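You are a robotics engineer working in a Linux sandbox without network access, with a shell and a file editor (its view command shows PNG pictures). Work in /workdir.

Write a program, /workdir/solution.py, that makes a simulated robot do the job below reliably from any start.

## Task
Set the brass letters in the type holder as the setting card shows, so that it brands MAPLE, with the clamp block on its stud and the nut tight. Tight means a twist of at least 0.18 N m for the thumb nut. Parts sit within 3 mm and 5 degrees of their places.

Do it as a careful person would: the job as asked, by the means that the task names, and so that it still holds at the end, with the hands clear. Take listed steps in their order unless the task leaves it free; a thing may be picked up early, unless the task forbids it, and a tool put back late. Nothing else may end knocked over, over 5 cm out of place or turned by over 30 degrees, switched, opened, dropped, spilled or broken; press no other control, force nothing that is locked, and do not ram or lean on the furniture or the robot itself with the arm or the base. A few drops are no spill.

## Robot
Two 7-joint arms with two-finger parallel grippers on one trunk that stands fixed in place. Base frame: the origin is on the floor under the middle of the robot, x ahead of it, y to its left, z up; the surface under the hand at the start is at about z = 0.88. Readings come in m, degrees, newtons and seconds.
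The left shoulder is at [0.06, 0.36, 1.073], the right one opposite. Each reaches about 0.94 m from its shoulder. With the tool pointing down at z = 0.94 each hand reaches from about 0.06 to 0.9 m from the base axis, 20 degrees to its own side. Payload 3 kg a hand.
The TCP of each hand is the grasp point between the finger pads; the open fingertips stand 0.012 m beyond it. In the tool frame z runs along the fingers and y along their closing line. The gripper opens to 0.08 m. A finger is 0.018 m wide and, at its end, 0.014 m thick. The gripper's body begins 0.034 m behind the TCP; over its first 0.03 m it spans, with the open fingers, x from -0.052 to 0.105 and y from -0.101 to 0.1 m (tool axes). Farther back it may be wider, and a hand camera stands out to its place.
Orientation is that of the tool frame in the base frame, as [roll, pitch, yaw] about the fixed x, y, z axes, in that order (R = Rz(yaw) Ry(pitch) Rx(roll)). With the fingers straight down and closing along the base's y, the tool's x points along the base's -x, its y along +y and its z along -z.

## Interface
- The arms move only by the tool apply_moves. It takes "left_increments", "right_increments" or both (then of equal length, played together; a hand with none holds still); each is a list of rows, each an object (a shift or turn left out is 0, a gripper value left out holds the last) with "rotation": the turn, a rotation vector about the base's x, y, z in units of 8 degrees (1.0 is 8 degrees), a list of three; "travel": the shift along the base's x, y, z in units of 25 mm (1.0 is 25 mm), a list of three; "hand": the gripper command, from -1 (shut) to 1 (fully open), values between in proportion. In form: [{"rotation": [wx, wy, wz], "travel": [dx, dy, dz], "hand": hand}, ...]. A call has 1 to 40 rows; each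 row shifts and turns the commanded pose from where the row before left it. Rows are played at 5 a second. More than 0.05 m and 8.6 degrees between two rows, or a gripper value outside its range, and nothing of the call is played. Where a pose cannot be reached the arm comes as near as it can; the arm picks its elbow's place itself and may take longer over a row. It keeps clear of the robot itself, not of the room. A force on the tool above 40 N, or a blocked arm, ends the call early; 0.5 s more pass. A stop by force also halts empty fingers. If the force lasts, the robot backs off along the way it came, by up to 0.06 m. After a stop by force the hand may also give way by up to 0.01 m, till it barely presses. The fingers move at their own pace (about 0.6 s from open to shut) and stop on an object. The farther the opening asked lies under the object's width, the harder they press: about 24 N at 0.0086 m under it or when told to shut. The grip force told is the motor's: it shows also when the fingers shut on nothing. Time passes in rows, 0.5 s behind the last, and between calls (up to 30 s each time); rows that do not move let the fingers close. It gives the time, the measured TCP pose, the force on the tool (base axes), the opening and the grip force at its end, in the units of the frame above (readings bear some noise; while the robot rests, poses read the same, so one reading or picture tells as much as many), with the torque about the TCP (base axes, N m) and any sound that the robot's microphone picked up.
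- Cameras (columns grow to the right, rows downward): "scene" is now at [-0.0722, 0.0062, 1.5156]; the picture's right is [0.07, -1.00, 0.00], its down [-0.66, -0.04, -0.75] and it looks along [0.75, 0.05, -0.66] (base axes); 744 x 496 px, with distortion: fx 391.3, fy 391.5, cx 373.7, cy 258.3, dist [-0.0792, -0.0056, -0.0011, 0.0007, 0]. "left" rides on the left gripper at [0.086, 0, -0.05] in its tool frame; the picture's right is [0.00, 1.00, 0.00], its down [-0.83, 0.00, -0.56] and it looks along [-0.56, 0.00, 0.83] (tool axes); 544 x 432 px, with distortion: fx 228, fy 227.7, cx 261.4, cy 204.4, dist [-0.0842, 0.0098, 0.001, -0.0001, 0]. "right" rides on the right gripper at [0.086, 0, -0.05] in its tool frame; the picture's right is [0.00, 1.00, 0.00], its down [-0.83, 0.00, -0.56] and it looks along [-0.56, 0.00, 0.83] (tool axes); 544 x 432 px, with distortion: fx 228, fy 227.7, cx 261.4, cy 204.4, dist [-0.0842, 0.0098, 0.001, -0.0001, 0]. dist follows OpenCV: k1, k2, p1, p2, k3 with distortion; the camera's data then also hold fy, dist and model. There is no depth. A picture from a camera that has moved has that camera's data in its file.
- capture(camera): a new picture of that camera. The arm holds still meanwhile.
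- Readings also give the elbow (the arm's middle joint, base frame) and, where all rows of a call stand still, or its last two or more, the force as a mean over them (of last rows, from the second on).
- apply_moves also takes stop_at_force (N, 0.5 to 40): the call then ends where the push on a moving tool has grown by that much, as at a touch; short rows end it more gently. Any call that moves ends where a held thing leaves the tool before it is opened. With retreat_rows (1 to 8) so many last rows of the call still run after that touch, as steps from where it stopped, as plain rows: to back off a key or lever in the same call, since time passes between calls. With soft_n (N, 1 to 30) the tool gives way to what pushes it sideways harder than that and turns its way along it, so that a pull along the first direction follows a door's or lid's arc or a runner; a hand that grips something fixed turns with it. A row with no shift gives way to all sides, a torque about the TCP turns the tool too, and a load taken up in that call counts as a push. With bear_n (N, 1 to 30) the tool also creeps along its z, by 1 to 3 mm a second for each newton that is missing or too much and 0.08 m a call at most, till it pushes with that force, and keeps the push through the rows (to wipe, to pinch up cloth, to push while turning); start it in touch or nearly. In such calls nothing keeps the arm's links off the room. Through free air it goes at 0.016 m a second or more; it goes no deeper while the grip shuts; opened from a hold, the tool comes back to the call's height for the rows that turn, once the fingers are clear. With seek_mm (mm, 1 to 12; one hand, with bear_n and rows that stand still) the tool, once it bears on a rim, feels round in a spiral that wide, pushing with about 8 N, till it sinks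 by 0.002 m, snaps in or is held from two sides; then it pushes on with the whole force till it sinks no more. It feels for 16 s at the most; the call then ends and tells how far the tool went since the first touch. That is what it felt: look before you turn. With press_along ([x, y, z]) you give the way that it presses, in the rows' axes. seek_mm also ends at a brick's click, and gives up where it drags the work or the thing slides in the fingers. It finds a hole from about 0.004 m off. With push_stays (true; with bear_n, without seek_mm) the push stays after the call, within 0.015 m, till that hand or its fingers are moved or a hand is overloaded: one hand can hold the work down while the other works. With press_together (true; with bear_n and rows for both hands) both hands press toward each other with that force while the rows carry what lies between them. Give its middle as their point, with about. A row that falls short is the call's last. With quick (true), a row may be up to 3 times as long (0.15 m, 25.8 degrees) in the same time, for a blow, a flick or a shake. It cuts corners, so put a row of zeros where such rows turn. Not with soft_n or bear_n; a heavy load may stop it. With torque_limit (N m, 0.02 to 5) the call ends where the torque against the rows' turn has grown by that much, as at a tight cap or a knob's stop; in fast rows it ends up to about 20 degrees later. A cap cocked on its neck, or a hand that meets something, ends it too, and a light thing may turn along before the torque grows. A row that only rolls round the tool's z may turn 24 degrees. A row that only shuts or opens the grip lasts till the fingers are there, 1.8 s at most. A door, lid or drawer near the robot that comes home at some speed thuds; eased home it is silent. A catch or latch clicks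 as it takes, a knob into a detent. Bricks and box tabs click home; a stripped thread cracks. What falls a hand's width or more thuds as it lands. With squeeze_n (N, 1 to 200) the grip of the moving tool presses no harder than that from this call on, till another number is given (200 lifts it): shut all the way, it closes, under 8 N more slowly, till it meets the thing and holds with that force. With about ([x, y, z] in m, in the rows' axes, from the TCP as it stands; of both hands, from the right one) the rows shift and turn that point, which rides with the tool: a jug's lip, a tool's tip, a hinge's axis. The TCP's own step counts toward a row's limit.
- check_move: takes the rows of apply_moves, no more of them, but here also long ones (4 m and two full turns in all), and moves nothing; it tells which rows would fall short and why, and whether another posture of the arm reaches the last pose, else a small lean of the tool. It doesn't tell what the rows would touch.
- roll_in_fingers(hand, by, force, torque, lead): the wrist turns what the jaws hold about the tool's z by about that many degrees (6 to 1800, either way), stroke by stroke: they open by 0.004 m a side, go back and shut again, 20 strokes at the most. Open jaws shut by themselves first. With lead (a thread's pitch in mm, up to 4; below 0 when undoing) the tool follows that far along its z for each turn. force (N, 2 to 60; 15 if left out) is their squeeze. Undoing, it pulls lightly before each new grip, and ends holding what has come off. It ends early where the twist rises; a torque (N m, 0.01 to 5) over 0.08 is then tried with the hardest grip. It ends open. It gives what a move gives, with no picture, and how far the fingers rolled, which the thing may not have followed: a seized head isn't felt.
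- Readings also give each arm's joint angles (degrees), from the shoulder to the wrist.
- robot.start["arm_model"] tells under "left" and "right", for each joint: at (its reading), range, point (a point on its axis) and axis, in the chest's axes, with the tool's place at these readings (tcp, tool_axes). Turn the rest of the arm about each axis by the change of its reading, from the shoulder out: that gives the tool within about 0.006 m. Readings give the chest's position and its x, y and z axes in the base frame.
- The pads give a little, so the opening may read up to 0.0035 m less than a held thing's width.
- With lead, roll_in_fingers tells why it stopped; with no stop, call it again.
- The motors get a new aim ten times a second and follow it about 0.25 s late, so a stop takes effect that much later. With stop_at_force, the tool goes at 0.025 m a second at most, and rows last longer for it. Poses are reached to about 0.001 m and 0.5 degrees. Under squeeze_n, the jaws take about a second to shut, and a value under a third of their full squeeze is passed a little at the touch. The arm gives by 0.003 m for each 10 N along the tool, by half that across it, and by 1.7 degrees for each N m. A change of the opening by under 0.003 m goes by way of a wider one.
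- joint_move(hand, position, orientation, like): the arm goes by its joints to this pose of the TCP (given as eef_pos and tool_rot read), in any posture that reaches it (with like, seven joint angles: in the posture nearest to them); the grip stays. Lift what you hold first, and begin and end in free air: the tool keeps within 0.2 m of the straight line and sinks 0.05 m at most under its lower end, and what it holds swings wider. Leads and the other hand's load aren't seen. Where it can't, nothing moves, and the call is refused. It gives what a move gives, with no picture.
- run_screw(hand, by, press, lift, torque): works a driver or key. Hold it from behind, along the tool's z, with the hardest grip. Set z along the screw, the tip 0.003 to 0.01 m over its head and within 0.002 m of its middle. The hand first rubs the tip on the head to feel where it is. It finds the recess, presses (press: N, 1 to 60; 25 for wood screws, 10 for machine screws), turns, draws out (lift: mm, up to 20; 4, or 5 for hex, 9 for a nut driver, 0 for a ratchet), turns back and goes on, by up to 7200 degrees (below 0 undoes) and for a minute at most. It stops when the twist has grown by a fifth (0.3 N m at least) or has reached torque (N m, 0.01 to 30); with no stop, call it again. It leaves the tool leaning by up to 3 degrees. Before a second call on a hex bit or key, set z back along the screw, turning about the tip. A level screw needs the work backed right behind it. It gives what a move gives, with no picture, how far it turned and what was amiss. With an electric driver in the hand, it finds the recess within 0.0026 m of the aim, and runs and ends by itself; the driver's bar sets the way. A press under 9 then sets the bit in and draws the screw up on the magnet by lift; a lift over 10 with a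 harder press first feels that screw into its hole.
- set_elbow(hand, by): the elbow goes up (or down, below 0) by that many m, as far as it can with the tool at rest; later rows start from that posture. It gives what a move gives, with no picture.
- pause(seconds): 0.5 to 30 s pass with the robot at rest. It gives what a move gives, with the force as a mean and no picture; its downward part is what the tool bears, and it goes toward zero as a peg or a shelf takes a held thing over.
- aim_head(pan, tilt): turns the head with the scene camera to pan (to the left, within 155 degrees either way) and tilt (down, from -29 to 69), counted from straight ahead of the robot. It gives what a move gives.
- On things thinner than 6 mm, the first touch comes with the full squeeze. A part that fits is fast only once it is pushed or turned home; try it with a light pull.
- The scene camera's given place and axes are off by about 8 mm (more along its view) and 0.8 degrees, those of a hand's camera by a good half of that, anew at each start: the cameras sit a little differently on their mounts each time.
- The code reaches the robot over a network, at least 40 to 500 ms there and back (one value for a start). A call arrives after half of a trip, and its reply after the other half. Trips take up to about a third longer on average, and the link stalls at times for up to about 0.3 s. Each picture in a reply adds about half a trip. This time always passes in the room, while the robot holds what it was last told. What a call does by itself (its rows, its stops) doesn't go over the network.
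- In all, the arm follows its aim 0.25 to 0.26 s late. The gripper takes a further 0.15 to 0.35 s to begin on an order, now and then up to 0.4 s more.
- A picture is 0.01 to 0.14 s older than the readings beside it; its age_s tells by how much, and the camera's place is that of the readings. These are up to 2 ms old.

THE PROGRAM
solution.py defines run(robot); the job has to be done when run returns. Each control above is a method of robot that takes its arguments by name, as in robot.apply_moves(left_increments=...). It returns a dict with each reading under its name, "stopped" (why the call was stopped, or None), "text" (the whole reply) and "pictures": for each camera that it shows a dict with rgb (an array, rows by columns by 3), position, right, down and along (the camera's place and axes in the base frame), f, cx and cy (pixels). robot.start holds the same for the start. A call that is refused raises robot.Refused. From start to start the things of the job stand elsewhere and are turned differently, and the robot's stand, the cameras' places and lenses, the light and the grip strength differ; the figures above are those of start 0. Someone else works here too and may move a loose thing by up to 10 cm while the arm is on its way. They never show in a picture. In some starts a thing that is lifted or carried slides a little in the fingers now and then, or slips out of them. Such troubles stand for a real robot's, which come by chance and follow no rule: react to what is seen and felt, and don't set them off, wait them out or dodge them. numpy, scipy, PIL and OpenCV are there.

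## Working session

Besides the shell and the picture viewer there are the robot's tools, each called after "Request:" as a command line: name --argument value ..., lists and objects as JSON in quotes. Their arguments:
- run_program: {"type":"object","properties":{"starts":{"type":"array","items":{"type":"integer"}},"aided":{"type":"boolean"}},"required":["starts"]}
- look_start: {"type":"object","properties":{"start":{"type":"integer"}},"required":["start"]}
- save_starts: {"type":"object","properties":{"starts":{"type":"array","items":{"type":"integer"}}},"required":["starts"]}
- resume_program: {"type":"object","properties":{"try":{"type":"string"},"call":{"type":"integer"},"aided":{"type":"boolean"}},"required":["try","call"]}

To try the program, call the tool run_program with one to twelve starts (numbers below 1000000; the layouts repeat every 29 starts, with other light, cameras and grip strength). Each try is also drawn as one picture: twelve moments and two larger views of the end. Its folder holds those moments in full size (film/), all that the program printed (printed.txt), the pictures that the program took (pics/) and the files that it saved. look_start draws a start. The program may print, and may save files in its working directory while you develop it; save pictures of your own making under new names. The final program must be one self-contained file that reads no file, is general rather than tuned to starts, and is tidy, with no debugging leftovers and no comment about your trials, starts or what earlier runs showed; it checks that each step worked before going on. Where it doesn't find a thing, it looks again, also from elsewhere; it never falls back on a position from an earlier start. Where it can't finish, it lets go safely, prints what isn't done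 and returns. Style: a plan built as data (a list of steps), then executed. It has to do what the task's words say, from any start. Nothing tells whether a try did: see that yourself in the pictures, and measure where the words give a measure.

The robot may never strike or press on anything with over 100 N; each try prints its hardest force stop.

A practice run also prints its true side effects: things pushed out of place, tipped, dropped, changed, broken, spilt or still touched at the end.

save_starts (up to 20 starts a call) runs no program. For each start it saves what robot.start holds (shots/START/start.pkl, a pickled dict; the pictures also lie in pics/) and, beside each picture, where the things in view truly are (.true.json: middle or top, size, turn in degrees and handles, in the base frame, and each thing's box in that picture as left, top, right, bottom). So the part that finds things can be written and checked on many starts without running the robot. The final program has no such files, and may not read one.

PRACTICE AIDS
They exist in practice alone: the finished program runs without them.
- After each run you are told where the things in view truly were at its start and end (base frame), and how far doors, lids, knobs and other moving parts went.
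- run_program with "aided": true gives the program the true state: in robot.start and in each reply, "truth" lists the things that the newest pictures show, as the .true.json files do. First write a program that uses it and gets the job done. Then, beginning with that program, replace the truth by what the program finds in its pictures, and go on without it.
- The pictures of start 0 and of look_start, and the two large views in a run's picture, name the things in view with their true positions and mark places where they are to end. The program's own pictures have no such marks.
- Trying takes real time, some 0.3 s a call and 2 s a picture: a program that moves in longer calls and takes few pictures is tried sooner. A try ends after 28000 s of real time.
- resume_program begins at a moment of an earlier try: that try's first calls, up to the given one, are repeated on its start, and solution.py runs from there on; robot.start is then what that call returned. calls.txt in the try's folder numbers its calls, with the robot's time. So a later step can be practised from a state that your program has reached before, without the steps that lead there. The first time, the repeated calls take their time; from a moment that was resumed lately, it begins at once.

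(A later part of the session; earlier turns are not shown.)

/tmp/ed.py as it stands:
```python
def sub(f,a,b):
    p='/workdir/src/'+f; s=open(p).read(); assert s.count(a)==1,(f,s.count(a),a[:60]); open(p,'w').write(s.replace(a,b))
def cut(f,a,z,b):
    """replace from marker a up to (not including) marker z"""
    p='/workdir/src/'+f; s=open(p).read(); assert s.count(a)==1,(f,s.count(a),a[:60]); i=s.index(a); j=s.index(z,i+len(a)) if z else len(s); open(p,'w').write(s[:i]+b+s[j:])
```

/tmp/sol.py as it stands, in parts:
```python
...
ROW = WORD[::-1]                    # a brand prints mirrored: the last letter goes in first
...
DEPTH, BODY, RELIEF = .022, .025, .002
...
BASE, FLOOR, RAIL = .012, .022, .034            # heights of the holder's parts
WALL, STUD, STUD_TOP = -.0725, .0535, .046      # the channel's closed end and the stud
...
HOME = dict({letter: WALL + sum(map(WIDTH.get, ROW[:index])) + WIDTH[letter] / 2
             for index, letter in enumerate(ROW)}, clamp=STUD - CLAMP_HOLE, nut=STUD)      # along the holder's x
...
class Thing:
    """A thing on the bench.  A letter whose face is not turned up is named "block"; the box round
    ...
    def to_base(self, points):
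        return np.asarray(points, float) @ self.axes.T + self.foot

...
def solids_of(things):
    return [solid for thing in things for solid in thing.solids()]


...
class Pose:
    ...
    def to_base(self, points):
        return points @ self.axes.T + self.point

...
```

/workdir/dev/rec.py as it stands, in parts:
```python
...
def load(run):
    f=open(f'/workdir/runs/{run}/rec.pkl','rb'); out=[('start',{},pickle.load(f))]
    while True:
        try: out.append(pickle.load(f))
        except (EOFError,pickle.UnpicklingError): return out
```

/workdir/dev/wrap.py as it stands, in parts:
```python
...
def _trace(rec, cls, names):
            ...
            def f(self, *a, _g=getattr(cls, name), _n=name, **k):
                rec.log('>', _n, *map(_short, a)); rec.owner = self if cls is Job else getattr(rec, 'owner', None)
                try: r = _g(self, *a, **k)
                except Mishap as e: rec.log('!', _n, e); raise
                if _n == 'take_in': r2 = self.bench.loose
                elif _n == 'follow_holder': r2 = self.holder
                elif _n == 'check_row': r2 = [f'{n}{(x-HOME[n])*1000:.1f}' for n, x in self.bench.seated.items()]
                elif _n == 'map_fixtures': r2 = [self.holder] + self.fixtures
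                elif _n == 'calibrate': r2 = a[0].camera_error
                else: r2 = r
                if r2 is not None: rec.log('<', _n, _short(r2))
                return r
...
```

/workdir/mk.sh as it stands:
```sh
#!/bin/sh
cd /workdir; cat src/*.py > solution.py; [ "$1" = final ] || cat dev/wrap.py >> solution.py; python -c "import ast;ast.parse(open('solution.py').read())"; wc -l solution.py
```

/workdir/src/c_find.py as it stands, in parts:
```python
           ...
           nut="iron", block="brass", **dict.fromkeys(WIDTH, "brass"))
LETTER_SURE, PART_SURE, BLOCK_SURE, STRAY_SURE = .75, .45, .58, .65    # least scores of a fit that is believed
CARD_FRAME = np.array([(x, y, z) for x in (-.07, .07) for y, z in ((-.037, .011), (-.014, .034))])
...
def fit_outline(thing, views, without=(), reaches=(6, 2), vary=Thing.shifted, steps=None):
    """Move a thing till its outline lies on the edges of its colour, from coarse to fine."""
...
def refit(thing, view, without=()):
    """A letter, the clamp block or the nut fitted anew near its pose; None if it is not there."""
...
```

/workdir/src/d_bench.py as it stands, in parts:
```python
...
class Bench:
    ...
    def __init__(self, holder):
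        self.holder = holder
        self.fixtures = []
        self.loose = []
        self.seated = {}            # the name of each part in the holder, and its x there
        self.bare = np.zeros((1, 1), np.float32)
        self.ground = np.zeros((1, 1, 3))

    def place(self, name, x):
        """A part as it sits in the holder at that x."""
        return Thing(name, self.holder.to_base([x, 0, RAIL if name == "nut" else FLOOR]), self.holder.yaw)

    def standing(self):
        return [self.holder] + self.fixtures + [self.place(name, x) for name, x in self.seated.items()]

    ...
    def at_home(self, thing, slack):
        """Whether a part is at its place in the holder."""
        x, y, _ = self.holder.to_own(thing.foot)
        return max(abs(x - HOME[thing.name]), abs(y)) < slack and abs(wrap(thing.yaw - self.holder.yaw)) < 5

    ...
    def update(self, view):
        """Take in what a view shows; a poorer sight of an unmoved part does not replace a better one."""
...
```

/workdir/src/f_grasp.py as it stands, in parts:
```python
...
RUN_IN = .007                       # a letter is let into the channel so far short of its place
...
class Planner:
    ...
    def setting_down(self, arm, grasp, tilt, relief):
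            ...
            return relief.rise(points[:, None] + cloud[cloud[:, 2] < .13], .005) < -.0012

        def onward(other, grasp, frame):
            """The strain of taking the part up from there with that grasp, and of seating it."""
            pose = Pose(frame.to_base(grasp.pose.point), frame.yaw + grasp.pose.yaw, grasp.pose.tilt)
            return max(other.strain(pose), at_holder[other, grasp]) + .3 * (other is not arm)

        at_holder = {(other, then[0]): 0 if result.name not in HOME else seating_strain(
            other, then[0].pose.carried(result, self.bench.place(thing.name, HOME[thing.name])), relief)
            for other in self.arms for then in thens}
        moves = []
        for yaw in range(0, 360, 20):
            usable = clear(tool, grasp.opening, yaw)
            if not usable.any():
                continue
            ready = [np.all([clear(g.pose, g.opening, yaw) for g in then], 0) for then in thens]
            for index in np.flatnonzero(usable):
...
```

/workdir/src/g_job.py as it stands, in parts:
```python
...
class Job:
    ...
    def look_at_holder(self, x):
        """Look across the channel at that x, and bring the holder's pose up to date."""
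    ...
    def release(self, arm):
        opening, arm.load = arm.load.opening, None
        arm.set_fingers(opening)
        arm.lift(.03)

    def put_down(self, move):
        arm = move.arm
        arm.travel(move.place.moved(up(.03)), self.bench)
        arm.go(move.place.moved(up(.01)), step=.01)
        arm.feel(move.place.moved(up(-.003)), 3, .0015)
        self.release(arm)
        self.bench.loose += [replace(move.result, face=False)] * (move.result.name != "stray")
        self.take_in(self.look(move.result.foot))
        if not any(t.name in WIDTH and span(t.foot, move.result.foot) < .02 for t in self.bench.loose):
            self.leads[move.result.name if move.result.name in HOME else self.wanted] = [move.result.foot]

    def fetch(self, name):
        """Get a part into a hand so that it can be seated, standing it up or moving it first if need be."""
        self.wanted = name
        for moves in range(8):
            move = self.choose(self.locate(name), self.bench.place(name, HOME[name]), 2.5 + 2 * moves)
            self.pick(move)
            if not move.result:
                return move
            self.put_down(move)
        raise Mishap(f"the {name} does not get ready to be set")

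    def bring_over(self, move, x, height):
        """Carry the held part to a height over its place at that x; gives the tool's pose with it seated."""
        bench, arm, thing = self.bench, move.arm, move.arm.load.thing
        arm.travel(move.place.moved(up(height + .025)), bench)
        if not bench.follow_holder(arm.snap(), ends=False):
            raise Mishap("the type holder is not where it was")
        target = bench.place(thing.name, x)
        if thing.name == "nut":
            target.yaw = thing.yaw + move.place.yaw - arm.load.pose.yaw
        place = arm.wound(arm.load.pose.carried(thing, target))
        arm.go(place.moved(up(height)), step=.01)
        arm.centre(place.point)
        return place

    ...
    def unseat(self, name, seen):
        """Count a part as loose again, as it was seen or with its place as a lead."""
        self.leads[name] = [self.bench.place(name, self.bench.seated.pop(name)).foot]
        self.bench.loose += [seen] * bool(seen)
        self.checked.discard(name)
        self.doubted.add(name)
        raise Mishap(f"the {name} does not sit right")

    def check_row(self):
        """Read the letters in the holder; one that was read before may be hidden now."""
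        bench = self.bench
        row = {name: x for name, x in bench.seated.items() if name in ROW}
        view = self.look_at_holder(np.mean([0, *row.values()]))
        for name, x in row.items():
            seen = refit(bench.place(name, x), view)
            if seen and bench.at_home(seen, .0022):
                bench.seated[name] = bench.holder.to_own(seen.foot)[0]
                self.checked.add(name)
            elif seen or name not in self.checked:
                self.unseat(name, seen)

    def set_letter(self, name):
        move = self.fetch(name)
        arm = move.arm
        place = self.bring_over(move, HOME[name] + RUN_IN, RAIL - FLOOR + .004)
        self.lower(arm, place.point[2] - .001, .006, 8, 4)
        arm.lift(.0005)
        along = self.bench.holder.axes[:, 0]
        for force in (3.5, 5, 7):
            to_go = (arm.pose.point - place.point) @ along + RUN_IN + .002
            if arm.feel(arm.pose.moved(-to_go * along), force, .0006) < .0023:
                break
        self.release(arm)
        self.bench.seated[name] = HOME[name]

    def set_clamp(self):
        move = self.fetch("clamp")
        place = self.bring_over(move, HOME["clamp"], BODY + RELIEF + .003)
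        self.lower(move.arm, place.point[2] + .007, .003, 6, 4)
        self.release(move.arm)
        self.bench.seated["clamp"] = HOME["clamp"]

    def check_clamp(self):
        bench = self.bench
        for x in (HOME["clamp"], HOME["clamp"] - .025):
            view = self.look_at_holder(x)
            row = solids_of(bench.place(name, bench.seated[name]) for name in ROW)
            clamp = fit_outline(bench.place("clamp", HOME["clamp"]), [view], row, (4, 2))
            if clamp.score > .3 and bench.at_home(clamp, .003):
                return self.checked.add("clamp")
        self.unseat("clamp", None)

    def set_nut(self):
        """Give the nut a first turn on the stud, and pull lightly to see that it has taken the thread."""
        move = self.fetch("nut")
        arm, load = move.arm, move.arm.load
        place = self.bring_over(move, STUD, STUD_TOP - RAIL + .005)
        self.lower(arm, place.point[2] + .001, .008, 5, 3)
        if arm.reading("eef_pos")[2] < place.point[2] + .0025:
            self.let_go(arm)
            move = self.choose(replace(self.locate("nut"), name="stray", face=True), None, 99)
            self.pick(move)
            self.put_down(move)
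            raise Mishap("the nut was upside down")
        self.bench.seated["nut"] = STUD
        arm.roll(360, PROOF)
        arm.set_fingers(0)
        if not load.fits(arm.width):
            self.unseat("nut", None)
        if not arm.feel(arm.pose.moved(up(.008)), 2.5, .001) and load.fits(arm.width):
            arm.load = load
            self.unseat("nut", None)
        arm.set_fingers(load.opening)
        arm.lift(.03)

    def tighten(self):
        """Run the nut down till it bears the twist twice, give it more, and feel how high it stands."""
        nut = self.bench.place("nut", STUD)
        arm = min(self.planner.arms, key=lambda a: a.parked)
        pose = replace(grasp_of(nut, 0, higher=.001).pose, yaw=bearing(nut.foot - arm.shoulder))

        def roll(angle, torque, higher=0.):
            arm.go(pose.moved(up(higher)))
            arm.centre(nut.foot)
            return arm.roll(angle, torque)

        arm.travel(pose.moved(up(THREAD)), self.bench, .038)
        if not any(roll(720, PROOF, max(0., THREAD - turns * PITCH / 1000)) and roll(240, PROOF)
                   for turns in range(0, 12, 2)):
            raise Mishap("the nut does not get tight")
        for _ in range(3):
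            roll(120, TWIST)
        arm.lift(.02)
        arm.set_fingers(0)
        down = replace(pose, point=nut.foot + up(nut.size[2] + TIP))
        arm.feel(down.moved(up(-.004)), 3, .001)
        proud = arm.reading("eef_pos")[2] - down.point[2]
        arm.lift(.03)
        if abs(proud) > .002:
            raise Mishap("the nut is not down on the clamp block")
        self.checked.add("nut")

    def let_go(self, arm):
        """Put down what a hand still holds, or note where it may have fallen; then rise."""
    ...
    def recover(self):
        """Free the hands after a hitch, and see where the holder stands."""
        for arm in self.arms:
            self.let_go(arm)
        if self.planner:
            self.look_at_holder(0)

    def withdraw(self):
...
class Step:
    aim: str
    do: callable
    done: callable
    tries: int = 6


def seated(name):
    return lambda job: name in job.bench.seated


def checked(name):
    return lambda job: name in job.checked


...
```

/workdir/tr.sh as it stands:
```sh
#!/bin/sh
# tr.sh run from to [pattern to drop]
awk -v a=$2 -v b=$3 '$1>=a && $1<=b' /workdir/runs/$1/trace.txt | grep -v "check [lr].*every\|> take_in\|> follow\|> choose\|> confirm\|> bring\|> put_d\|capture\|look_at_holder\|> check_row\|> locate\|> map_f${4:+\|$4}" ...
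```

```bash
cd /workdir; python - <<'E'
import sys; sys.path.insert(0,'/tmp')
from ed import *
sub('c_find.py','.75, .45, .58, .65','.75, .45, .58, .62')
sub('d_bench.py','''        self.seated = {}            # the name of each part in the holder, and its x there
''','''        self.seated = []            # the names of the parts in the holder
''')
sub('d_bench.py','''    def place(self, name, x):
        """A part as it sits in the holder at that x."""
        return Thing(name, self.holder.to_base([x, 0, RAIL if name == "nut" else FLOOR]), self.holder.yaw)
''','''    def place(self, name, short=0.):
        """A part as it sits in the holder, at its place or that far short of it."""
        foot = self.holder.to_base([HOME[name] + short, 0, RAIL if name == "nut" else FLOOR])
        return Thing(name, foot, self.holder.yaw)
''')
sub('d_bench.py','[self.place(name, x) for name, x in self.seated.items()]','[self.place(name) for name in self.seated]')
sub('f_grasp.py','self.bench.place(thing.name, HOME[thing.name])','self.bench.place(thing.name)')
sub('g_job.py','self.bench.place(name, HOME[name]), 2.5','self.bench.place(name), 2.5')
sub('g_job.py','''    def bring_over(self, move, x, height):
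        """Carry the held part to a height over its place at that x; gives the tool's pose with it seated."""''','''    def bring_over(self, move, height, short=0.):
        """Carry the held part to a height over its place, or short of it; gives the tool's pose with it seated."""''')
sub('g_job.py','bench.place(thing.name, x)','bench.place(thing.name, short)')
sub('g_job.py','''        self.leads[name] = [self.bench.place(name, self.bench.seated.pop(name)).foot]
''','''        self.bench.seated.remove(name)
        self.leads[name] = [self.bench.place(name).foot]
''')
cut('g_job.py','    def check_row(self):','    def set_letter','''    def check_row(self):
        """Read the letters in the holder, of which one that was read before may be hidden now.
        Where one is off, the last counts as loose: setting it again pushes the whole row home."""
        bench = self.bench
        view = self.look_at_holder(np.mean([0] + [HOME[name] for name in bench.seated]))
        row = {name: refit(bench.place(name), view) for name in bench.seated}
        if not all(bench.at_home(seen, .0025) if seen else name in self.checked for name, seen in row.items()):
            self.unseat(*row.popitem())
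        self.checked.update(row)

''')
sub('g_job.py','self.bring_over(move, HOME[name] + RUN_IN, RAIL - FLOOR + .004)','self.bring_over(move, RAIL - FLOOR + .004, RUN_IN)')
sub('g_job.py','self.bench.seated[name] = HOME[name]','self.bench.seated.append(name)')
sub('g_job.py','self.bring_over(move, HOME["clamp"], BODY + RELIEF + .003)','self.bring_over(move, BODY + RELIEF + .003)')
sub('g_job.py','self.bench.seated["clamp"] = HOME["clamp"]','self.bench.seated.append("clamp")')
sub('g_job.py','''            row = solids_of(bench.place(name, bench.seated[name]) for name in ROW)
            clamp = fit_outline(bench.place("clamp", HOME["clamp"]), [view], row, (4, 2))''','''            clamp = fit_outline(bench.place("clamp"), [view], solids_of(map(bench.place, ROW)), (4, 2))''')
sub('g_job.py','self.bring_over(move, STUD, STUD_TOP - RAIL + .005)','self.bring_over(move, STUD_TOP - RAIL + .005)')
sub('g_job.py','self.bench.seated["nut"] = STUD','self.bench.seated.append("nut")')
sub('g_job.py','self.bench.place("nut", STUD)','self.bench.place("nut")')
sub('g_job.py','''        """Free the hands after a hitch, and see where the holder stands."""
        for arm in self.arms:
            self.let_go(arm)
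        if self.planner:
            self.look_at_holder(0)
''','''        """Free the hands after a hitch, and see how the holder and the row in it stand."""
        for arm in self.arms:
            self.let_go(arm)
        if self.planner and "clamp" in self.bench.seated:
            self.look_at_holder(0)
        elif self.planner:
            self.check_row()
''')
sub('g_job.py','tries: int = 6','tries: int = 8')
E
grep -n "seated" src/*.py | cut -c1-170; sed -i "s/^_DROPS, _SEED = .*/_DROPS, _SEED = 0, 2/; s/r2 = \[f'{n}{(x-HOME\[n\])\*1000:.1f}' for n, x in self.bench.seated.items()\]/r2 = self.bench.seated/" dev/wrap.py; ./mk.sh; python - <<'E'
import json,glob
for f in glob.glob('/workdir/shots/18/pics/*scene*.true.json'):
    j=json.load(open(f)); j=j['things'] if isinstance(j,dict) and 'things' in j else j
    for t in j:
        if any(k in t['name'] for k in ('vice','holder','card','board','scale')): print(t['name'],t.get('centre'),t.get('yaw'),t.get('size'))
E
```

```text
src/d_bench.py:50:        self.seated = []            # the names of the parts in the holder
src/d_bench.py:60:        return [self.holder] + self.fixtures + [self.place(name) for name in self.seated]
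src/d_bench.py:142:            if name not in self.seated:
src/d_bench.py:148:        return [thing for thing in found if thing.name not in self.seated and thing.sight < .55]
src/g_job.py:276:        """Get a part into a hand so that it can be seated, standing it up or moving it first if need be."""
src/g_job.py:287:        """Carry the held part to a height over its place, or short of it; gives the tool's pose with it seated."""
src/g_job.py:313:        self.bench.seated.remove(name)
src/g_job.py:324:        view = self.look_at_holder(np.mean([0] + [HOME[name] for name in bench.seated]))
src/g_job.py:325:        row = {name: refit(bench.place(name), view) for name in bench.seated}
src/g_job.py:342:        self.bench.seated.append(name)
src/g_job.py:349:        self.bench.seated.append("clamp")
src/g_job.py:372:        self.bench.seated.append("nut")
src/g_job.py:431:        if self.planner and "clamp" in self.bench.seated:
src/g_job.py:451:def seated(name):
src/g_job.py:452:    return lambda job: name in job.bench.seated
src/g_job.py:461:            Step(f"set the letter {letter}", partial(Job.set_letter, name=letter), seated(letter)),
src/g_job.py:463:        Step("put the clamp block on its stud", Job.set_clamp, seated("clamp")),
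src/g_job.py:465:        Step("start the nut on the stud", Job.set_nut, seated("nut")),
1931 solution.py
vice screw bar [0.576, 0.081, 0.926] None None
vice jaw [0.629, 0.134, 0.95] None None
type holder [0.449, 0.407, 0.903] -45.0 [0.17, 0.072, 0.046]
setting card [0.314, 0.638, 0.922] -48.0 [0.15, 0.087, 0.084]
type board [0.555, 0.463, 0.884] -45.0 [0.33, 0.05, 0.008]
bare ash butter board [0.474, 0.75, 0.886] 45.0 [0.15, 0.095, 0.012]
```

```bash
cd /workdir; python - <<'E'
import sys; sys.path.insert(0,'/tmp')
from ed import *
sub('g_job.py','''        self.release(arm)
        self.bench.seated.append(name)
''','''        self.bench.seated.append(name)
        self.release(arm)
''')
sub('g_job.py','''        self.release(move.arm)
        self.bench.seated.append("clamp")
''','''        self.bench.seated.append("clamp")
        self.release(move.arm)
''')
E
./mk.sh
```

```text
1931 solution.py
```

Request:
run_program --starts '[4,8,9,11,15,17,2,18]' --aided true

```text
start 4: the program ran to its end; ended at 1586 s after 639 calls; force stops 0; side effects: none; picture: runs/021_start4/film.png
truly, at the start (base frame, m): letter e type middle [0.825, -0.031, 0.891], turned -93.0 degrees; letter l type middle [0.811, 0.209, 0.893], turned 95.0 degrees; letter p type middle [0.82, 0.13, 0.893], turned 62.0 degrees; letter a type middle [0.613, -0.108, 0.893], turned 129.0 degrees; letter m type middle [0.711, -0.044, 0.891], turned 178.0 degrees; clamp block middle [0.673, -0.164, 0.886], turned 178.0 degrees; thumb nut middle [0.717, 0.018, 0.887], turned 1.0 degrees; vice jaw middle [0.59, -0.3, 0.95], slid to 0.0 (shut 0.0, open 0.08); vice screw bar middle [0.515, -0.3, 0.926], turned to 0.0 degrees (shut 0.0, open 200.0); setting card middle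 [0.674, 0.245, 0.922], turned -88.0 degrees; letter s type middle [0.77, -0.063, 0.901], turned -88.0 degrees; type holder middle [0.655, 0.02, 0.903], turned -90.0 degrees; pasteboard care card middle [0.855, -0.3, 0.88], turned -86.0 degrees; type board middle [0.77, -0.015, 0.884], turned -90.0 degrees; bench scale tare button middle [0.884, -0.155, 0.899], slid to -0.0 (shut 0.0, open 0.002); letter h type middle [0.77, 0.081, 0.901], turned -92.0 degrees
truly, at the end (base frame, m): letter e type middle [0.659, 0.09, 0.915], turned -88.0 degrees; letter l type middle [0.659, 0.074, 0.915], turned -88.0 degrees; letter p type middle [0.659, 0.058, 0.915], turned -88.0 degrees; letter a type middle [0.66, 0.04, 0.915], turned -88.0 degrees; letter m type middle [0.66, 0.018, 0.915], turned -88.0 degrees; clamp block middle [0.662, -0.018, 0.908], turned -88.0 degrees; thumb nut middle [0.662, -0.027, 0.921], turned -8.0 degrees; vice screw bar middle [0.515, -0.3, 0.926], turned to 0.0 degrees (shut 0.0, open 200.0)
truly, parts that move: vice jaw slides from 0 (shut) to 80 (open) mm: 0 at the start, 0 to 0 on the way, 0 at the end; vice screw bar turns from 0 (shut) to 200 (open) degrees: 0 at the start, 0 to 0 on the way, 0 at the end; bench scale tare button slides from 0 (shut) to 2 (open) mm: -0 at the start, -0 to -0 on the way, -0 at the end; abrasives drawer slides from 0 (shut) to 330 (open) mm: 0 at the start, 0 to 0 on the way, 0 at the end; wax drawer slides from 0 (shut) to 330 (open) mm: 0 at the start, 0 to 0 on the way, 0 at the end; ink pad lid turns from 0 (shut) to 180 (open) degrees: 180 at the start, 180 to 180 on the way, 180 at the end; dial turns from 0 (shut) to 355 (open) degrees: 0 at the start, 0 to 0 on the way, 0 at the end
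Hitch: the block is not where it was.
Hitch: the E has left the fingers.
held 435 P [0.2 0.6 2.7] tilt 1
Hitch: the turning stopped: the grip shut on nothing.
Done.
nut yaw ['0!83', '21!83', '21!81', '50!81', '22!80']
last seen E[2,1,0] L[2,1,0] P[2,0,0] A[2,0,0] M[2,0,0] clamp[1,0,0] nut[1,0,0]
calls 639 clock 1586 cpu 221

start 8: the program ran to its end; ended at 684 s after 334 calls; force stops 23, the hardest at 46 N; side effects: type e is still touched; picture: runs/021_start8/film.png
truly, at the start (base frame, m): letter e type middle [0.765, 0.129, 0.901], turned -109.0 degrees; letter l type middle [0.814, -0.115, 0.893], turned -118.0 degrees; letter p type middle [0.725, 0.069, 0.893], turned -102.0 degrees; letter a type middle [0.787, -0.022, 0.901], turned -157.0 degrees; letter m type middle [0.719, -0.012, 0.893], turned -110.0 degrees; clamp block middle [0.705, -0.111, 0.886], turned -156.0 degrees; thumb nut middle [0.628, -0.129, 0.887], turned -6.0 degrees; vice jaw middle [0.59, -0.3, 0.95], slid to 0.0 (shut 0.0, open 0.08); vice screw bar middle [0.515, -0.3, 0.926], turned to 0.0 degrees (shut 0.0, open 200.0); setting card middle [0.663, 0.236, 0.922], turned -93.0 degrees; type holder middle [0.655, 0.02, 0.903], turned -90.0 degrees; letter s type middle [0.773, -0.072, 0.901], turned -89.0 degrees; pasteboard care card middle [0.855, -0.3, 0.88], turned -86.0 degrees; letter h type middle [0.776, 0.072, 0.901], turned -93.0 degrees; type board middle [0.774, -0.024, 0.884], turned -91.0 degrees; bench scale tare button middle [0.884, -0.155, 0.899], slid to -0.0 (shut 0.0, open 0.002)
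truly, at the end (base frame, m): letter e type middle [0.3, 0.582, 1.156], turned 90.0 degrees; letter l type middle [0.814, -0.115, 0.893], turned -118.0 degrees; letter p type middle [0.725, 0.069, 0.893], turned -102.0 degrees; letter a type middle [0.787, -0.022, 0.901], turned -157.0 degrees; letter m type middle [0.719, -0.012, 0.893], turned -110.0 degrees; clamp block middle [0.705, -0.111, 0.886], turned -156.0 degrees; thumb nut middle [0.628, -0.129, 0.887], turned -6.0 degrees; vice screw bar middle [0.515, -0.3, 0.926], turned to 0.0 degrees (shut 0.0, open 200.0)
truly, parts that move: vice jaw slides from 0 (shut) to 80 (open) mm: 0 at the start, 0 to 0 on the way, 0 at the end; vice screw bar turns from 0 (shut) to 200 (open) degrees: 0 at the start, 0 to 0 on the way, 0 at the end; bench scale tare button slides from 0 (shut) to 2 (open) mm: -0 at the start, -0 to -0 on the way, -0 at the end; wax drawer slides from 0 (shut) to 330 (open) mm: 0 at the start, 0 to 0 on the way, 0 at the end; abrasives drawer slides from 0 (shut) to 330 (open) mm: 0 at the start, 0 to 0 on the way, 0 at the end
he readings are from after the stop); the commanded pose is now the measured one.
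Hitch: the left arm stopped: stopped in row 5 (left hand): the force on the tool passed its limit at 40 N (the readings are from after the stop); the commanded pose is now the measured one.
Hitch: the left arm stopped: stopped in row 5 (left hand): the force on the tool passed its limit at 40 N (the readings are from after the stop); the commanded pose is now the measured one.
Hitch: the left arm stopped: stopped in row 7 (left hand): the force on the tool passed its limit at 44 N (the readings are from after the stop); the commanded pose is now the measured one.
Hitch: the left arm stopped: stopped in row 3 (left hand): the force on the tool passed its limit at 40 N (the readings are from after the stop); the commanded pose is now the measured one.
Hitch: the left arm stopped: it did not get where it was sent.
Hitch: the left arm stopped: stopped in row 2 (left hand): the force on the tool passed its limit at 44 N (the readings are from after the stop); the commanded pose is now the measured one.
Hitch: the left arm stopped: stopped in row 7 (left hand): the force on the tool passed its limit at 46 N (the readings are from after the stop); the commanded pose is now the measured one.
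Hitch: the left arm stopped: stopped in row 2 (left hand): the force on the tool passed its limit at 40 N (the readings are from after the stop); the commanded pose is now the measured one.
Hitch: the left arm stopped: stopped in row 7 (left hand): the force on the tool passed its limit at 44 N (the readings are from after the stop); the commanded pose is now the measured one.
Hitch: the left arm stopped: stopped in row 7 (left hand): the force on the tool passed its limit at 43 N (the readings are from after the stop); the commanded pose is now the measured one.
Hitch: the left arm stopped: stopped in row 4 (left hand): the force on the tool passed its limit at 40 N (the readings are from after the stop); the commanded pose is now the measured one.
Not done: set the letter E; check the letter E; set the letter L; check the letter L; set the letter P; check the letter P; set the letter A; check the letter A; set the letter M; check the letter M; put the clamp block on its stud; check the clamp block; start the nut on the stud; tighten the nut.
nut yaw []
last seen E[-497,-355,241] L[184,159,-22] P[-16,70,-22] A[56,132,-14] M[25,64,-22] clamp[87,50,-22] nut[96,-27,-34]
calls 334 clock 684 cpu 201

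start 9: the program ran to its end; ended at 3566 s after 2183 calls; force stops 0; side effects: none; picture: runs/021_start9/film.png
truly, at the start (base frame, m): letter e type middle [0.662, 0.214, 0.893], turned -146.0 degrees; letter l type middle [0.666, 0.051, 0.887], turned -168.0 degrees; letter p type middle [0.664, 0.14, 0.893], turned 32.0 degrees; letter a type middle [0.642, -0.017, 0.901], turned -96.0 degrees; letter m type middle [0.565, 0.141, 0.893], turned -155.0 degrees; clamp block middle [0.471, -0.175, 0.886], turned -108.0 degrees; thumb nut middle [0.544, -0.153, 0.887], turned 90.0 degrees; setting card middle [0.507, 0.261, 0.922], turned -107.0 degrees; vice jaw middle [0.44, -0.3, 0.95], slid to 0.0 (shut 0.0, open 0.08); letter h type middle [0.62, 0.081, 0.901], turned -92.0 degrees; vice screw bar middle [0.365, -0.3, 0.926], turned to 0.0 degrees (shut 0.0, open 200.0); letter s type middle [0.62, -0.063, 0.901], turned -88.0 degrees; type holder middle [0.505, 0.02, 0.903], turned -90.0 degrees; bare ash butter board middle [0.765, 0.245, 0.886], turned 0.0 degrees; type board middle [0.62, -0.015, 0.884], turned -90.0 degrees; bench scale tare button middle [0.734, -0.155, 0.899], slid to -0.0 (shut 0.0, open 0.002)
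truly, at the end (base frame, m): letter e type middle [0.505, 0.084, 0.915], turned -90.0 degrees; letter l type middle [0.449, -0.092, 0.891], turned 105.0 degrees; letter p type middle [0.664, 0.14, 0.893], turned 32.0 degrees; letter a type middle [0.642, -0.017, 0.901], turned -96.0 degrees; letter m type middle [0.565, 0.141, 0.893], turned -155.0 degrees; clamp block middle [0.471, -0.175, 0.886], turned -108.0 degrees; thumb nut middle [0.544, -0.153, 0.887], turned 90.0 degrees; vice screw bar middle [0.365, -0.3, 0.926], turned to 0.0 degrees (shut 0.0, open 200.0); vice jaw middle [0.44, -0.3, 0.95], slid to 0.0 (shut 0.0, open 0.08)
truly, parts that move: vice jaw slides from 0 (shut) to 80 (open) mm: 0 at the start, 0 to 0 on the way, 0 at the end; vice screw bar turns from 0 (shut) to 200 (open) degrees: 0 at the start, 0 to 0 on the way, 0 at the end; bench scale tare button slides from 0 (shut) to 2 (open) mm: -0 at the start, -0 to -0 on the way, -0 at the end; wax drawer slides from 0 (shut) to 330 (open) mm: 0 at the start, 0 to 0 on the way, 0 at the end; abrasives drawer slides from 0 (shut) to 330 (open) mm: 0 at the start, 0 to 0 on the way, 0 at the end
Hitch: the block has left the fingers.
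Hitch: the L has left the fingers.
Hitch: the L has left the fingers.
Hitch: the block has left the fingers.
Hitch: the L does not get ready to be set.
Hitch: the L does not get ready to be set.
Hitch: the L does not get ready to be set.
Hitch: the block has left the fingers.
Hitch: the left arm stopped: stopped in row 1 (left hand): the held thing left the tool; the commanded pose is now the measured one.
Not done: set the letter L; check the letter L; set the letter P; check the letter P; set the letter A; check the letter A; set the letter M; check the letter M; put the clamp block on its stud; check the clamp block; start the nut on the stud; tighten the nut.
nut yaw []
last seen E[1,0,0] L[161,-56,-22] P[-87,159,-22] A[52,137,-14] M[-128,60,-22] clamp[151,-34,-22] nut[120,39,-34]
calls 2183 clock 3566 cpu 697

start 11: the program ran to its end; ended at 3910 s after 2078 calls; force stops 0; side effects: none; picture: runs/021_start11/film.png
truly, at the start (base frame, m): letter e type middle [0.674, -0.023, 0.893], turned -139.0 degrees; letter l type middle [0.772, -0.011, 0.887], turned 12.0 degrees; letter p type middle [0.631, -0.155, 0.893], turned -52.0 degrees; letter a type middle [0.573, -0.159, 0.893], turned 76.0 degrees; letter m type middle [0.766, 0.023, 0.893], turned -159.0 degrees; clamp block middle [0.6, -0.103, 0.886], turned -36.0 degrees; thumb nut middle [0.664, -0.1, 0.887], turned -166.0 degrees; vice jaw middle [0.54, -0.3, 0.95], slid to 0.0 (shut 0.0, open 0.08); vice screw bar middle [0.465, -0.3, 0.926], turned to 0.0 degrees (shut 0.0, open 200.0); setting card middle [0.626, 0.221, 0.922], turned -97.0 degrees; type holder middle [0.605, 0.02, 0.903], turned -90.0 degrees; pasteboard care card middle [0.805, -0.3, 0.88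], turned -86.0 degrees; letter h type middle [0.72, 0.081, 0.901], turned -92.0 degrees; letter s type middle [0.72, -0.063, 0.901], turned -88.0 degrees; bench scale tare button middle [0.834, -0.155, 0.899], slid to -0.0 (shut 0.0, open 0.002); type board middle [0.72, -0.015, 0.884], turned -90.0 degrees
truly, at the end (base frame, m): letter e type middle [0.605, 0.084, 0.915], turned -90.0 degrees; letter l type middle [0.738, 0.217, 0.887], turned -105.0 degrees; letter p type middle [0.631, -0.155, 0.893], turned -52.0 degrees; letter a type middle [0.573, -0.159, 0.893], turned 76.0 degrees; letter m type middle [0.774, 0.179, 0.894], turned 170.0 degrees; clamp block middle [0.6, -0.103, 0.886], turned -36.0 degrees; thumb nut middle [0.664, -0.1, 0.887], turned -166.0 degrees; vice screw bar middle [0.465, -0.3, 0.926], turned to 0.0 degrees (shut 0.0, open 200.0); vice jaw middle [0.54, -0.3, 0.95], slid to 0.0 (shut 0.0, open 0.08)
truly, parts that move: vice jaw slides from 0 (shut) to 80 (open) mm: 0 at the start, 0 to 0 on the way, 0 at the end; vice screw bar turns from 0 (shut) to 200 (open) degrees: 0 at the start, 0 to 0 on the way, 0 at the end; bench scale tare button slides from 0 (shut) to 2 (open) mm: -0 at the start, -0 to -0 on the way, -0 at the end; abrasives drawer slides from 0 (shut) to 330 (open) mm: 0 at the start, 0 to 0 on the way, 0 at the end; wax drawer slides from 0 (shut) to 330 (open) mm: 0 at the start, 0 to 0 on the way, 0 at the end
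Hitch: the right arm stopped: a pose was out of reach.
Hitch: the block is not where it was.
Hitch: the fingers met something on their way down to the block.
Hitch: the L does not get ready to be set.
Hitch: the L does not get ready to be set.
Hitch: the L does not get ready to be set.
Hitch: the L does not get ready to be set.
Hitch: the L does not get ready to be set.
Not done: set the letter L; check the letter L; set the letter P; check the letter P; set the letter A; check the letter A; set the letter M; check the letter M; put the clamp block on its stud; check the clamp block; start the nut on the stud; tighten the nut.
nut yaw []
last seen E[1,0,0] L[-148,133,-22] P[208,26,-22] A[193,-32,-22] M[-166,169,-22] clamp[79,-5,-22] nut[66,59,-34]
calls 2078 clock 3910 cpu 932

start 15: the program ran to its end; ended at 810 s after 365 calls; force stops 0; side effects: none; picture: runs/021_start15/film.png
truly, at the start (base frame, m): letter e type middle [0.619, 0.165, 0.893], turned 96.0 degrees; letter l type middle [0.618, 0.116, 0.893], turned -97.0 degrees; letter p type middle [0.528, -0.177, 0.893], turned -39.0 degrees; letter a type middle [0.523, -0.093, 0.89], turned 9.0 degrees; letter m type middle [0.517, -0.057, 0.893], turned 78.0 degrees; clamp block middle [0.477, -0.172, 0.886], turned -119.0 degrees; thumb nut middle [0.412, -0.13, 0.887], turned 115.0 degrees; vice jaw middle [0.39, -0.3, 0.95], slid to 0.0 (shut 0.0, open 0.08); letter h type middle [0.57, 0.081, 0.901], turned -92.0 degrees; vice screw bar middle [0.315, -0.3, 0.926], turned to 0.0 degrees (shut 0.0, open 200.0); setting card middle [0.516, 0.261, 0.922], turned -97.0 degrees; pasteboard care card middle [0.655, -0.3, 0.88], turned -86.0 degrees; type holder middle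 [0.455, 0.02, 0.903], turned -90.0 degrees; type board middle [0.57, -0.015, 0.884], turned -90.0 degrees; letter s type middle [0.57, -0.063, 0.901], turned -88.0 degrees; bench scale tare button middle [0.684, -0.155, 0.899], slid to -0.0 (shut 0.0, open 0.002)
truly, at the end (base frame, m): letter e type middle [0.456, 0.085, 0.915], turned -90.0 degrees; letter l type middle [0.455, 0.07, 0.915], turned -90.0 degrees; letter p type middle [0.455, 0.054, 0.915], turned -90.0 degrees; letter a type middle [0.455, 0.035, 0.915], turned -90.0 degrees; letter m type middle [0.455, 0.014, 0.915], turned -90.0 degrees; clamp block middle [0.455, -0.023, 0.908], turned -90.0 degrees; thumb nut middle [0.455, -0.033, 0.921], turned 80.0 degrees; vice jaw middle [0.39, -0.3, 0.95], slid to 0.0 (shut 0.0, open 0.08); vice screw bar middle [0.315, -0.3, 0.926], turned to 0.0 degrees (shut 0.0, open 200.0)
truly, parts that move: vice jaw slides from 0 (shut) to 80 (open) mm: 0 at the start, 0 to 0 on the way, 0 at the end; vice screw bar turns from 0 (shut) to 200 (open) degrees: 0 at the start, 0 to 0 on the way, 0 at the end; bench scale tare button slides from 0 (shut) to 2 (open) mm: -0 at the start, -0 to -0 on the way, -0 at the end; wax drawer slides from 0 (shut) to 330 (open) mm: 0 at the start, 0 to 0 on the way, 0 at the end; abrasives drawer slides from 0 (shut) to 330 (open) mm: 0 at the start, 0 to 0 on the way, 0 at the end; dial turns from 0 (shut) to 355 (open) degrees: 0 at the start, 0 to 0 on the way, 0 at the end
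Done.
nut yaw ['358!183', '1!176', '1!172', '10!170', '11!170']
last seen E[1,1,0] L[0,0,0] P[0,0,0] A[0,0,0] M[0,0,0] clamp[0,0,0] nut[1,0,0]
calls 365 clock 810 cpu 112

start 17: the program ran to its end; ended at 174 s after 113 calls; force stops 0; side effects: none; picture: runs/021_start17/film.png
truly, at the start (base frame, m): letter e type middle [0.768, -0.109, 0.893], turned -83.0 degrees; letter l type middle [0.768, 0.028, 0.887], turned 137.0 degrees; letter p type middle [0.762, -0.176, 0.893], turned -173.0 degrees; letter a type middle [0.575, 0.036, 0.893], turned 128.0 degrees; letter m type middle [0.657, -0.194, 0.893], turned 179.0 degrees; clamp block middle [0.599, -0.206, 0.886], turned -5.0 degrees; thumb nut middle [0.594, -0.254, 0.887], turned 104.0 degrees; vice jaw middle [0.54, -0.4, 0.95], slid to 0.0 (shut 0.0, open 0.08); vice screw bar middle [0.465, -0.4, 0.926], turned to 0.0 degrees (shut 0.0, open 200.0); setting card middle [0.645, 0.148, 0.922], turned -97.0 degrees; letter h type middle [0.72, -0.019, 0.901], turned -92.0 degrees; bare ash butter board middle [0.865, 0.145, 0.886], turned 0.0 degrees; type holder middle [0.605, -0.08, 0.903], turned -90.0 degrees; type board middle [0.72, -0.115, 0.884], turned -90.0 degrees; letter s type middle [0.72, -0.163, 0.901], turned -88.0 degrees; finished stirring paddle middle [0.93, 0.029, 0.886], turned 0.0 degrees
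truly, at the end (base frame, m): letter e type middle [0.768, -0.109, 0.893], turned -83.0 degrees; letter l type middle [0.768, 0.028, 0.887], turned 137.0 degrees; letter p type middle [0.762, -0.176, 0.893], turned -173.0 degrees; letter a type middle [0.575, 0.036, 0.893], turned 128.0 degrees; letter m type middle [0.657, -0.194, 0.893], turned 179.0 degrees; clamp block middle [0.599, -0.206, 0.886], turned -5.0 degrees; thumb nut middle [0.594, -0.254, 0.887], turned 104.0 degrees; vice screw bar middle [0.465, -0.4, 0.926], turned to 0.0 degrees (shut 0.0, open 200.0); vice jaw middle [0.54, -0.4, 0.95], slid to 0.0 (shut 0.0, open 0.08)
truly, parts that move: vice jaw slides from 0 (shut) to 80 (open) mm: 0 at the start, 0 to 0 on the way, 0 at the end; vice screw bar turns from 0 (shut) to 200 (open) degrees: 0 at the start, 0 to 0 on the way, 0 at the end; bench scale tare button slides from 0 (shut) to 2 (open) mm: -0 at the start, -0 to -0 on the way, -0 at the end; wax drawer slides from 0 (shut) to 330 (open) mm: 0 at the start, 0 to 0 on the way, 0 at the end; abrasives drawer slides from 0 (shut) to 330 (open) mm: 0 at the start, 0 to 0 on the way, 0 at the end
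Hitch: the views of the hand's camera do not agree.
Hitch: the views of the hand's camera do not agree.
Hitch: the views of the hand's camera do not agree.
Not done: find the holder and the parts; set the letter E; check the letter E; set the letter L; check the letter L; set the letter P; check the letter P; set the letter A; check the letter A; set the letter M; check the letter M; put the clamp block on its stud; check the clamp block; start the nut on the stud; tighten the nut.
nut yaw []
last seen E[94,163,-22] L[-59,163,-22] P[129,157,-22] A[-102,-30,-22] M[107,52,-22] clamp[82,-6,-22] nut[120,-11,-34]
calls 113 clock 174 cpu 20

start 2: the program ran to its end; ended at 967 s after 372 calls; force stops 0; side effects: none; picture: runs/021_start2/film.png
truly, at the start (base frame, m): letter e type middle [0.723, -0.14, 0.891], turned -100.0 degrees; letter l type middle [0.485, -0.169, 0.893], turned -138.0 degrees; letter p type middle [0.619, -0.011, 0.893], turned 25.0 degrees; letter a type middle [0.546, -0.204, 0.893], turned 46.0 degrees; letter m type middle [0.579, 0.035, 0.893], turned -162.0 degrees; clamp block middle [0.54, -0.267, 0.886], turned 137.0 degrees; thumb nut middle [0.599, -0.259, 0.887], turned -141.0 degrees; setting card middle [0.602, 0.161, 0.922], turned -89.0 degrees; vice jaw middle [0.49, -0.4, 0.95], slid to 0.0 (shut 0.0, open 0.08); letter h type middle [0.67, -0.019, 0.901], turned -92.0 degrees; vice screw bar middle [0.415, -0.4, 0.926], turned to 0.0 degrees (shut 0.0, open 200.0); type holder middle [0.555, -0.08, 0.903], turned -90.0 degrees; letter s type middle [0.67, -0.163, 0.901], turned -88.0 degrees; bare ash butter board middle [0.815, 0.145, 0.886], turned 0.0 degrees; type board middle [0.67, -0.115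, 0.884], turned -90.0 degrees; bench scale tare button middle [0.784, -0.255, 0.899], slid to -0.0 (shut 0.0, open 0.002)
truly, at the end (base frame, m): letter e type middle [0.555, -0.016, 0.915], turned -90.0 degrees; letter l type middle [0.555, -0.031, 0.915], turned -90.0 degrees; letter p type middle [0.554, -0.047, 0.915], turned -90.0 degrees; letter a type middle [0.554, -0.066, 0.915], turned -90.0 degrees; letter m type middle [0.554, -0.087, 0.915], turned -90.0 degrees; clamp block middle [0.554, -0.123, 0.908], turned -91.0 degrees; thumb nut middle [0.554, -0.134, 0.921], turned -155.0 degrees; vice screw bar middle [0.415, -0.4, 0.926], turned to 0.0 degrees (shut 0.0, open 200.0); vice jaw middle [0.49, -0.4, 0.95], slid to 0.0 (shut 0.0, open 0.08)
truly, parts that move: vice jaw slides from 0 (shut) to 80 (open) mm: 0 at the start, 0 to 0 on the way, 0 at the end; vice screw bar turns from 0 (shut) to 200 (open) degrees: 0 at the start, 0 to 0 on the way, 0 at the end; bench scale tare button slides from 0 (shut) to 2 (open) mm: -0 at the start, -0 to -0 on the way, -0 at the end; wax drawer slides from 0 (shut) to 330 (open) mm: 0 at the start, 0 to 0 on the way, 0 at the end; dial turns from 0 (shut) to 355 (open) degrees: 0 at the start, 0 to 0 on the way, 0 at the end; ink pad lid turns from 0 (shut) to 180 (open) degrees: 180 at the start, 180 to 180 on the way, 180 at the end; abrasives drawer slides from 0 (shut) to 330 (open) mm: 0 at the start, 0 to 0 on the way, 0 at the end
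Done.
nut yaw ['360!-64', '12!-64', '8!-62', '1!-64', '2!-65']
last seen E[1,1,0] L[0,1,0] P[0,0,0] A[0,0,0] M[0,0,0] clamp[-1,0,0] nut[1,0,0]
calls 372 clock 967 cpu 107

start 18: the program ran to its end; ended at 1062 s after 454 calls; force stops 0; side effects: none; picture: runs/021_start18/film.png
truly, at the start (base frame, m): letter e type middle [0.574, 0.259, 0.893], turned 109.0 degrees; letter l type middle [0.488, 0.457, 0.893], turned -39.0 degrees; letter p type middle [0.469, 0.619, 0.893], turned -115.0 degrees; letter a type middle [0.398, 0.531, 0.893], turned -134.0 degrees; letter m type middle [0.636, 0.313, 0.893], turned 146.0 degrees; clamp block middle [0.55, 0.311, 0.886], turned 157.0 degrees; thumb nut middle [0.577, 0.352, 0.887], turned 44.0 degrees; vice screw bar middle [0.576, 0.081, 0.926], turned to 0.0 degrees (shut 0.0, open 200.0); vice jaw middle [0.629, 0.134, 0.95], slid to 0.0 (shut 0.0, open 0.08); type holder middle [0.449, 0.407, 0.903], turned -45.0 degrees; letter h type middle [0.487, 0.531, 0.901], turned -47.0 degrees; setting card middle [0.314, 0.638, 0.922], turned -48.0 degrees; type board middle [0.555, 0.463, 0.884], turned -45.0 degrees; letter s type middle [0.589, 0.429, 0.901], turned -43.0 degrees; bare ash butter board middle [0.474, 0.75, 0.886], turned 45.0 degrees
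truly, at the end (base frame, m): letter e type middle [0.403, 0.453, 0.915], turned -45.0 degrees; letter l type middle [0.414, 0.442, 0.915], turned -45.0 degrees; letter p type middle [0.425, 0.431, 0.915], turned -45.0 degrees; letter a type middle [0.439, 0.418, 0.915], turned -44.0 degrees; letter m type middle [0.454, 0.403, 0.915], turned -44.0 degrees; clamp block middle [0.48, 0.378, 0.908], turned -45.0 degrees; thumb nut middle [0.487, 0.371, 0.921], turned 24.0 degrees; setting card middle [0.314, 0.638, 0.922], turned -48.0 degrees; letter h type middle [0.487, 0.531, 0.901], turned -47.0 degrees; type holder middle [0.449, 0.409, 0.903], turned -45.0 degrees; bare ash butter board middle [0.474, 0.75, 0.886], turned 45.0 degrees; type board middle [0.555, 0.463, 0.884], turned -45.0 degrees; letter s type middle [0.589, 0.429, 0.901], turned -43.0 degrees; finished stirring paddle middle [0.602, 0.714, 0.886], turned 45.0 degrees
truly, parts that move: vice screw bar turns from 0 (shut) to 200 (open) degrees: 0 at the start, 0 to 0 on the way, 0 at the end; vice jaw slides from 0 (shut) to 80 (open) mm: 0 at the start, 0 to 0 on the way, 0 at the end; bench scale tare button slides from 0 (shut) to 2 (open) mm: -0 at the start, -0 to -0 on the way, -0 at the end; wax drawer slides from 0 (shut) to 330 (open) mm: 0 at the start, 0 to 0 on the way, 0 at the end; abrasives drawer slides from 0 (shut) to 330 (open) mm: 0 at the start, 0 to 0 on the way, 0 at the end
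Hitch: the P has left the fingers.
Hitch: the clamp has left the fingers.
held 374 clamp [-0.6 -0.8  2.1] tilt 176
Done.
nut yaw ['374!77', '2!81', '12!70', '12070', '12069']
last seen E[1,-1,0] L[1,-1,0] P[0,-1,0] A[1,-1,0] M[1,-1,0] clamp[0,0,0] nut[0,0,0]
calls 454 clock 1062 cpu 136
```

```bash
cd /workdir; grep -n "! \|STOP\|stopped" runs/021_start8/trace.txt | head -5 | cut -c1-200; head -c 600 runs/021_start8/printed.txt; W=190 ./tr.sh 021_start8 38 80 take_in
```

```text
81: 50  124     apply l 25  [0.6318, -0.1595, 0.9575] [-180.0, 0.4, 1.6] F [0.5, 1.1, -0.5] M -0.02 w 0.0151 41.1 stopped in row 21 (left hand): the force on the tool passed its limit at 42 N (the rea
82: 50  124 ! put_down the left arm stopped: stopped in row 21 (left hand): the force on the tool passed its limit at 42 N (the readings are from after the stop); the commanded pose is now the measure
88: 54  130     apply l 7  [0.6098, -0.1671, 0.9712] [179.8, 0.1, 0.0] F [1.5, -2.7, -0.6] M -0.02 w 0.0151 41.5 stopped in row 4 (left hand): the force on the tool passed its limit at 40 N (the readi
89: 54  130 ! put_down the left arm stopped: stopped in row 4 (left hand): the force on the tool passed its limit at 40 N (the readings are from after the stop); the commanded pose is now the measured
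90: 54  130 ! recover the left arm stopped: stopped in row 4 (left hand): the force on the tool passed its limit at 40 N (the readings are from after the stop); the commanded pose is now the measured 
Hitch: the left arm stopped: stopped in row 21 (left hand): the force on the tool passed its limit at 42 N (the readings are from after the stop); the commanded pose is now the measured one.
Hitch: the left arm stopped: stopped in row 4 (left hand): the force on the tool passed its limit at 40 N (the readings are from after the stop); the commanded pose is now the measured one.
Hitch: the left arm stopped: stopped in row 7 (left hand): the force on the tool passed its limit at 41 N (the readings are from after the stop); the commanded pose is now the measured one.
Hitch: the left arm stopped:  38 63 < calibrate [-.0004,-.0015,.001,-.0019,.0057,-.0057]
 38 63 < map_fixtures [holder[.6549,.0197,.88] -90.0 s0.62/.17,board[.775,-.0229,.88] 269.5 s0.51/.22,card[.6632,.2368,.88] 266.6 s0.83/.28,vice[.6675,-.2837,.88] -.4 s0.38/.47,scale[.9942,-
 38 63 < locate E[.7651,.1283,.888] -108.9 s0.88/.31
 39 100 apply r 29 [.2999,-.5812,1.1684] [179.8,.2,180.0] F [.6,-.9,.6] M -.02 w .0801 .1 
 40 100 < choose <left E[.7651,.1283,.888] -108.9 s0.88/.31 P[.7651,.1283,.914] -199 0 o0.028 -> P[.595,-.1683,.906] -180 0 c3.3 shift>
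 42 107 apply l 31 [.7634,.1276,.9584] [-179.9,-.2,-18.7] F [-.7,.2,-.5] M -.01 w .0286 .1 
 43 107 < confirm E[.7656,.1286,.888] -108.6 s0.88/.18
 44 111 apply l 3 [.7635,.1288,.9301] [-179.9,.0,-18.3] F [-.3,.1,-.4] M -.03 w .0286 .0 
 45 113 apply l 3 [.7659,.1283,.9308] [-179.9,.0,-18.3] F [.6,-.3,-.3] M .01 w .0286 .0 
 46 115 apply l 8 {'f': 4} [.7672,.1281,.9148] [-179.9,.0,-18.3] F [.8,-.3,-.5] M .02 w .0286 .1 
 47 117 apply l 3 {'squeeze_n': 40} [.7673,.1281,.9149] [-179.9,.0,-18.3] F [.4,-.4,-.1] M -.01 w .0151 41.3 
 48 119 apply l 6 [.7665,.1289,.9453] [-179.9,.0,-18.3] F [.0,.2,-1.1] M .05 w .0151 41.5 
 50 124 apply l 25 [.6318,-.1595,.9575] [-180.0,.4,1.6] F [.5,1.1,-.5] M -.02 w .0151 41.1 STOP21 the force on the tool passed its limit at 42 N (the reading 
 50 124 ! put_down the left arm stopped: STOP21 the force on the tool passed its limit at 42 N (the readings are from after the stop); the commanded pose is now the measured one
 50 124 > recover
 51 126 apply l 6 [.6318,-.1605,.9888] [-179.8,.5,1.4] F [.5,-.2,-.9] M .01 w .0151 41.3 
 54 130 apply l 7 [.6098,-.1671,.9712] [179.8,.1,.0] F [1.5,-2.7,-.6] M -.02 w .0151 41.5 STOP4 the force on the tool passed its limit at 40 N (the readings 
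 54 130 ! put_down the left arm stopped: STOP4 the force on the tool passed its limit at 40 N (the readings are from after the stop); the commanded pose is now the measured one
 54 130 ! recover the left arm stopped: STOP4 the force on the tool passed its limit at 40 N (the readings are from after the stop); the commanded pose is now the measured one
 54 130 > recover
 55 132 apply l 5 [.61,-.1643,1.0015] [-179.7,.2,.5] F [-.7,.1,-.8] M -.03 w .0151 41.2 
 58 136 apply l 7 [.6022,-.1706,.9684] [174.0,-.9,.5] F [1.8,2.0,1.5] M .02 w .0151 40.8 STOP7 the force on the tool passed its limit at 41 N (the readings 
 58 136 ! put_down the left arm stopped: STOP7 the force on the tool passed its limit at 41 N (the readings are from after the stop); the commanded pose is now the measured one
 58 136 ! recover the left arm stopped: STOP7 the force on the tool passed its limit at 41 N (the readings are from after the stop); the commanded pose is now the measured one
 58 136 > recover
 59 138 apply l 6 [.6011,-.1719,.9961] [-179.2,-.6,.3] F [-.2,-.2,-.5] M -.02 w .0151 40.5 
 62 142 apply l 7 [.5988,-.17,.9721] [-179.2,-.1,.2] F [1.2,-1.3,-1.4] M -.01 w .0151 41.4 STOP4 the force on the tool passed its limit at 40 N (the readings 
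 62 142 ! put_down the left arm stopped: STOP4 the force on the tool passed its limit at 40 N (the readings are from after the stop); the commanded pose is now the measured one
 62 142 ! recover the left arm stopped: STOP4 the force on the tool passed its limit at 40 N (the readings are from after the stop); the commanded pose is now the measured one
 65 144 apply l 3 [.5988,-.1697,.9739] [-179.6,.0,.3] F [-.6,-.5,-.5] M .03 w .0151 40.9 
 66 152 apply l 35 [.7764,.1249,1.0444] [-180.0,15.1,161.8] F [-.6,.1,-1.5] M .0 w .0151 41.1 
 67 152 HELD E [ .2 -.4 -.1] tilt 15
 67 152 > rummage E [.7656,.1286,.888]
 70 158 apply l 7 [.7563,.139,1.0049] [-179.7,15.0,135.2] F [.7,.4,-.4] M -.01 w .0151 41.0 
 71 158 HELD E [-.4 -.2 -.5] tilt 15
 74 164 apply l 16 [.7552,.1199,1.0043] [-179.9,15.1,-135.1] F [.0,.8,-1.6] M .01 w .0151 41.1 
 75 164 HELD E [-.5 .2 -.1] tilt 15
 78 173 apply l 38 [.7516,.1335,.9797] [-179.7,.3,-19.9] F [-.1,-.3,-1.1] M -.02 w .0151 40.7 
 79 173 HELD E [.1 .1 .3] tilt 0
```

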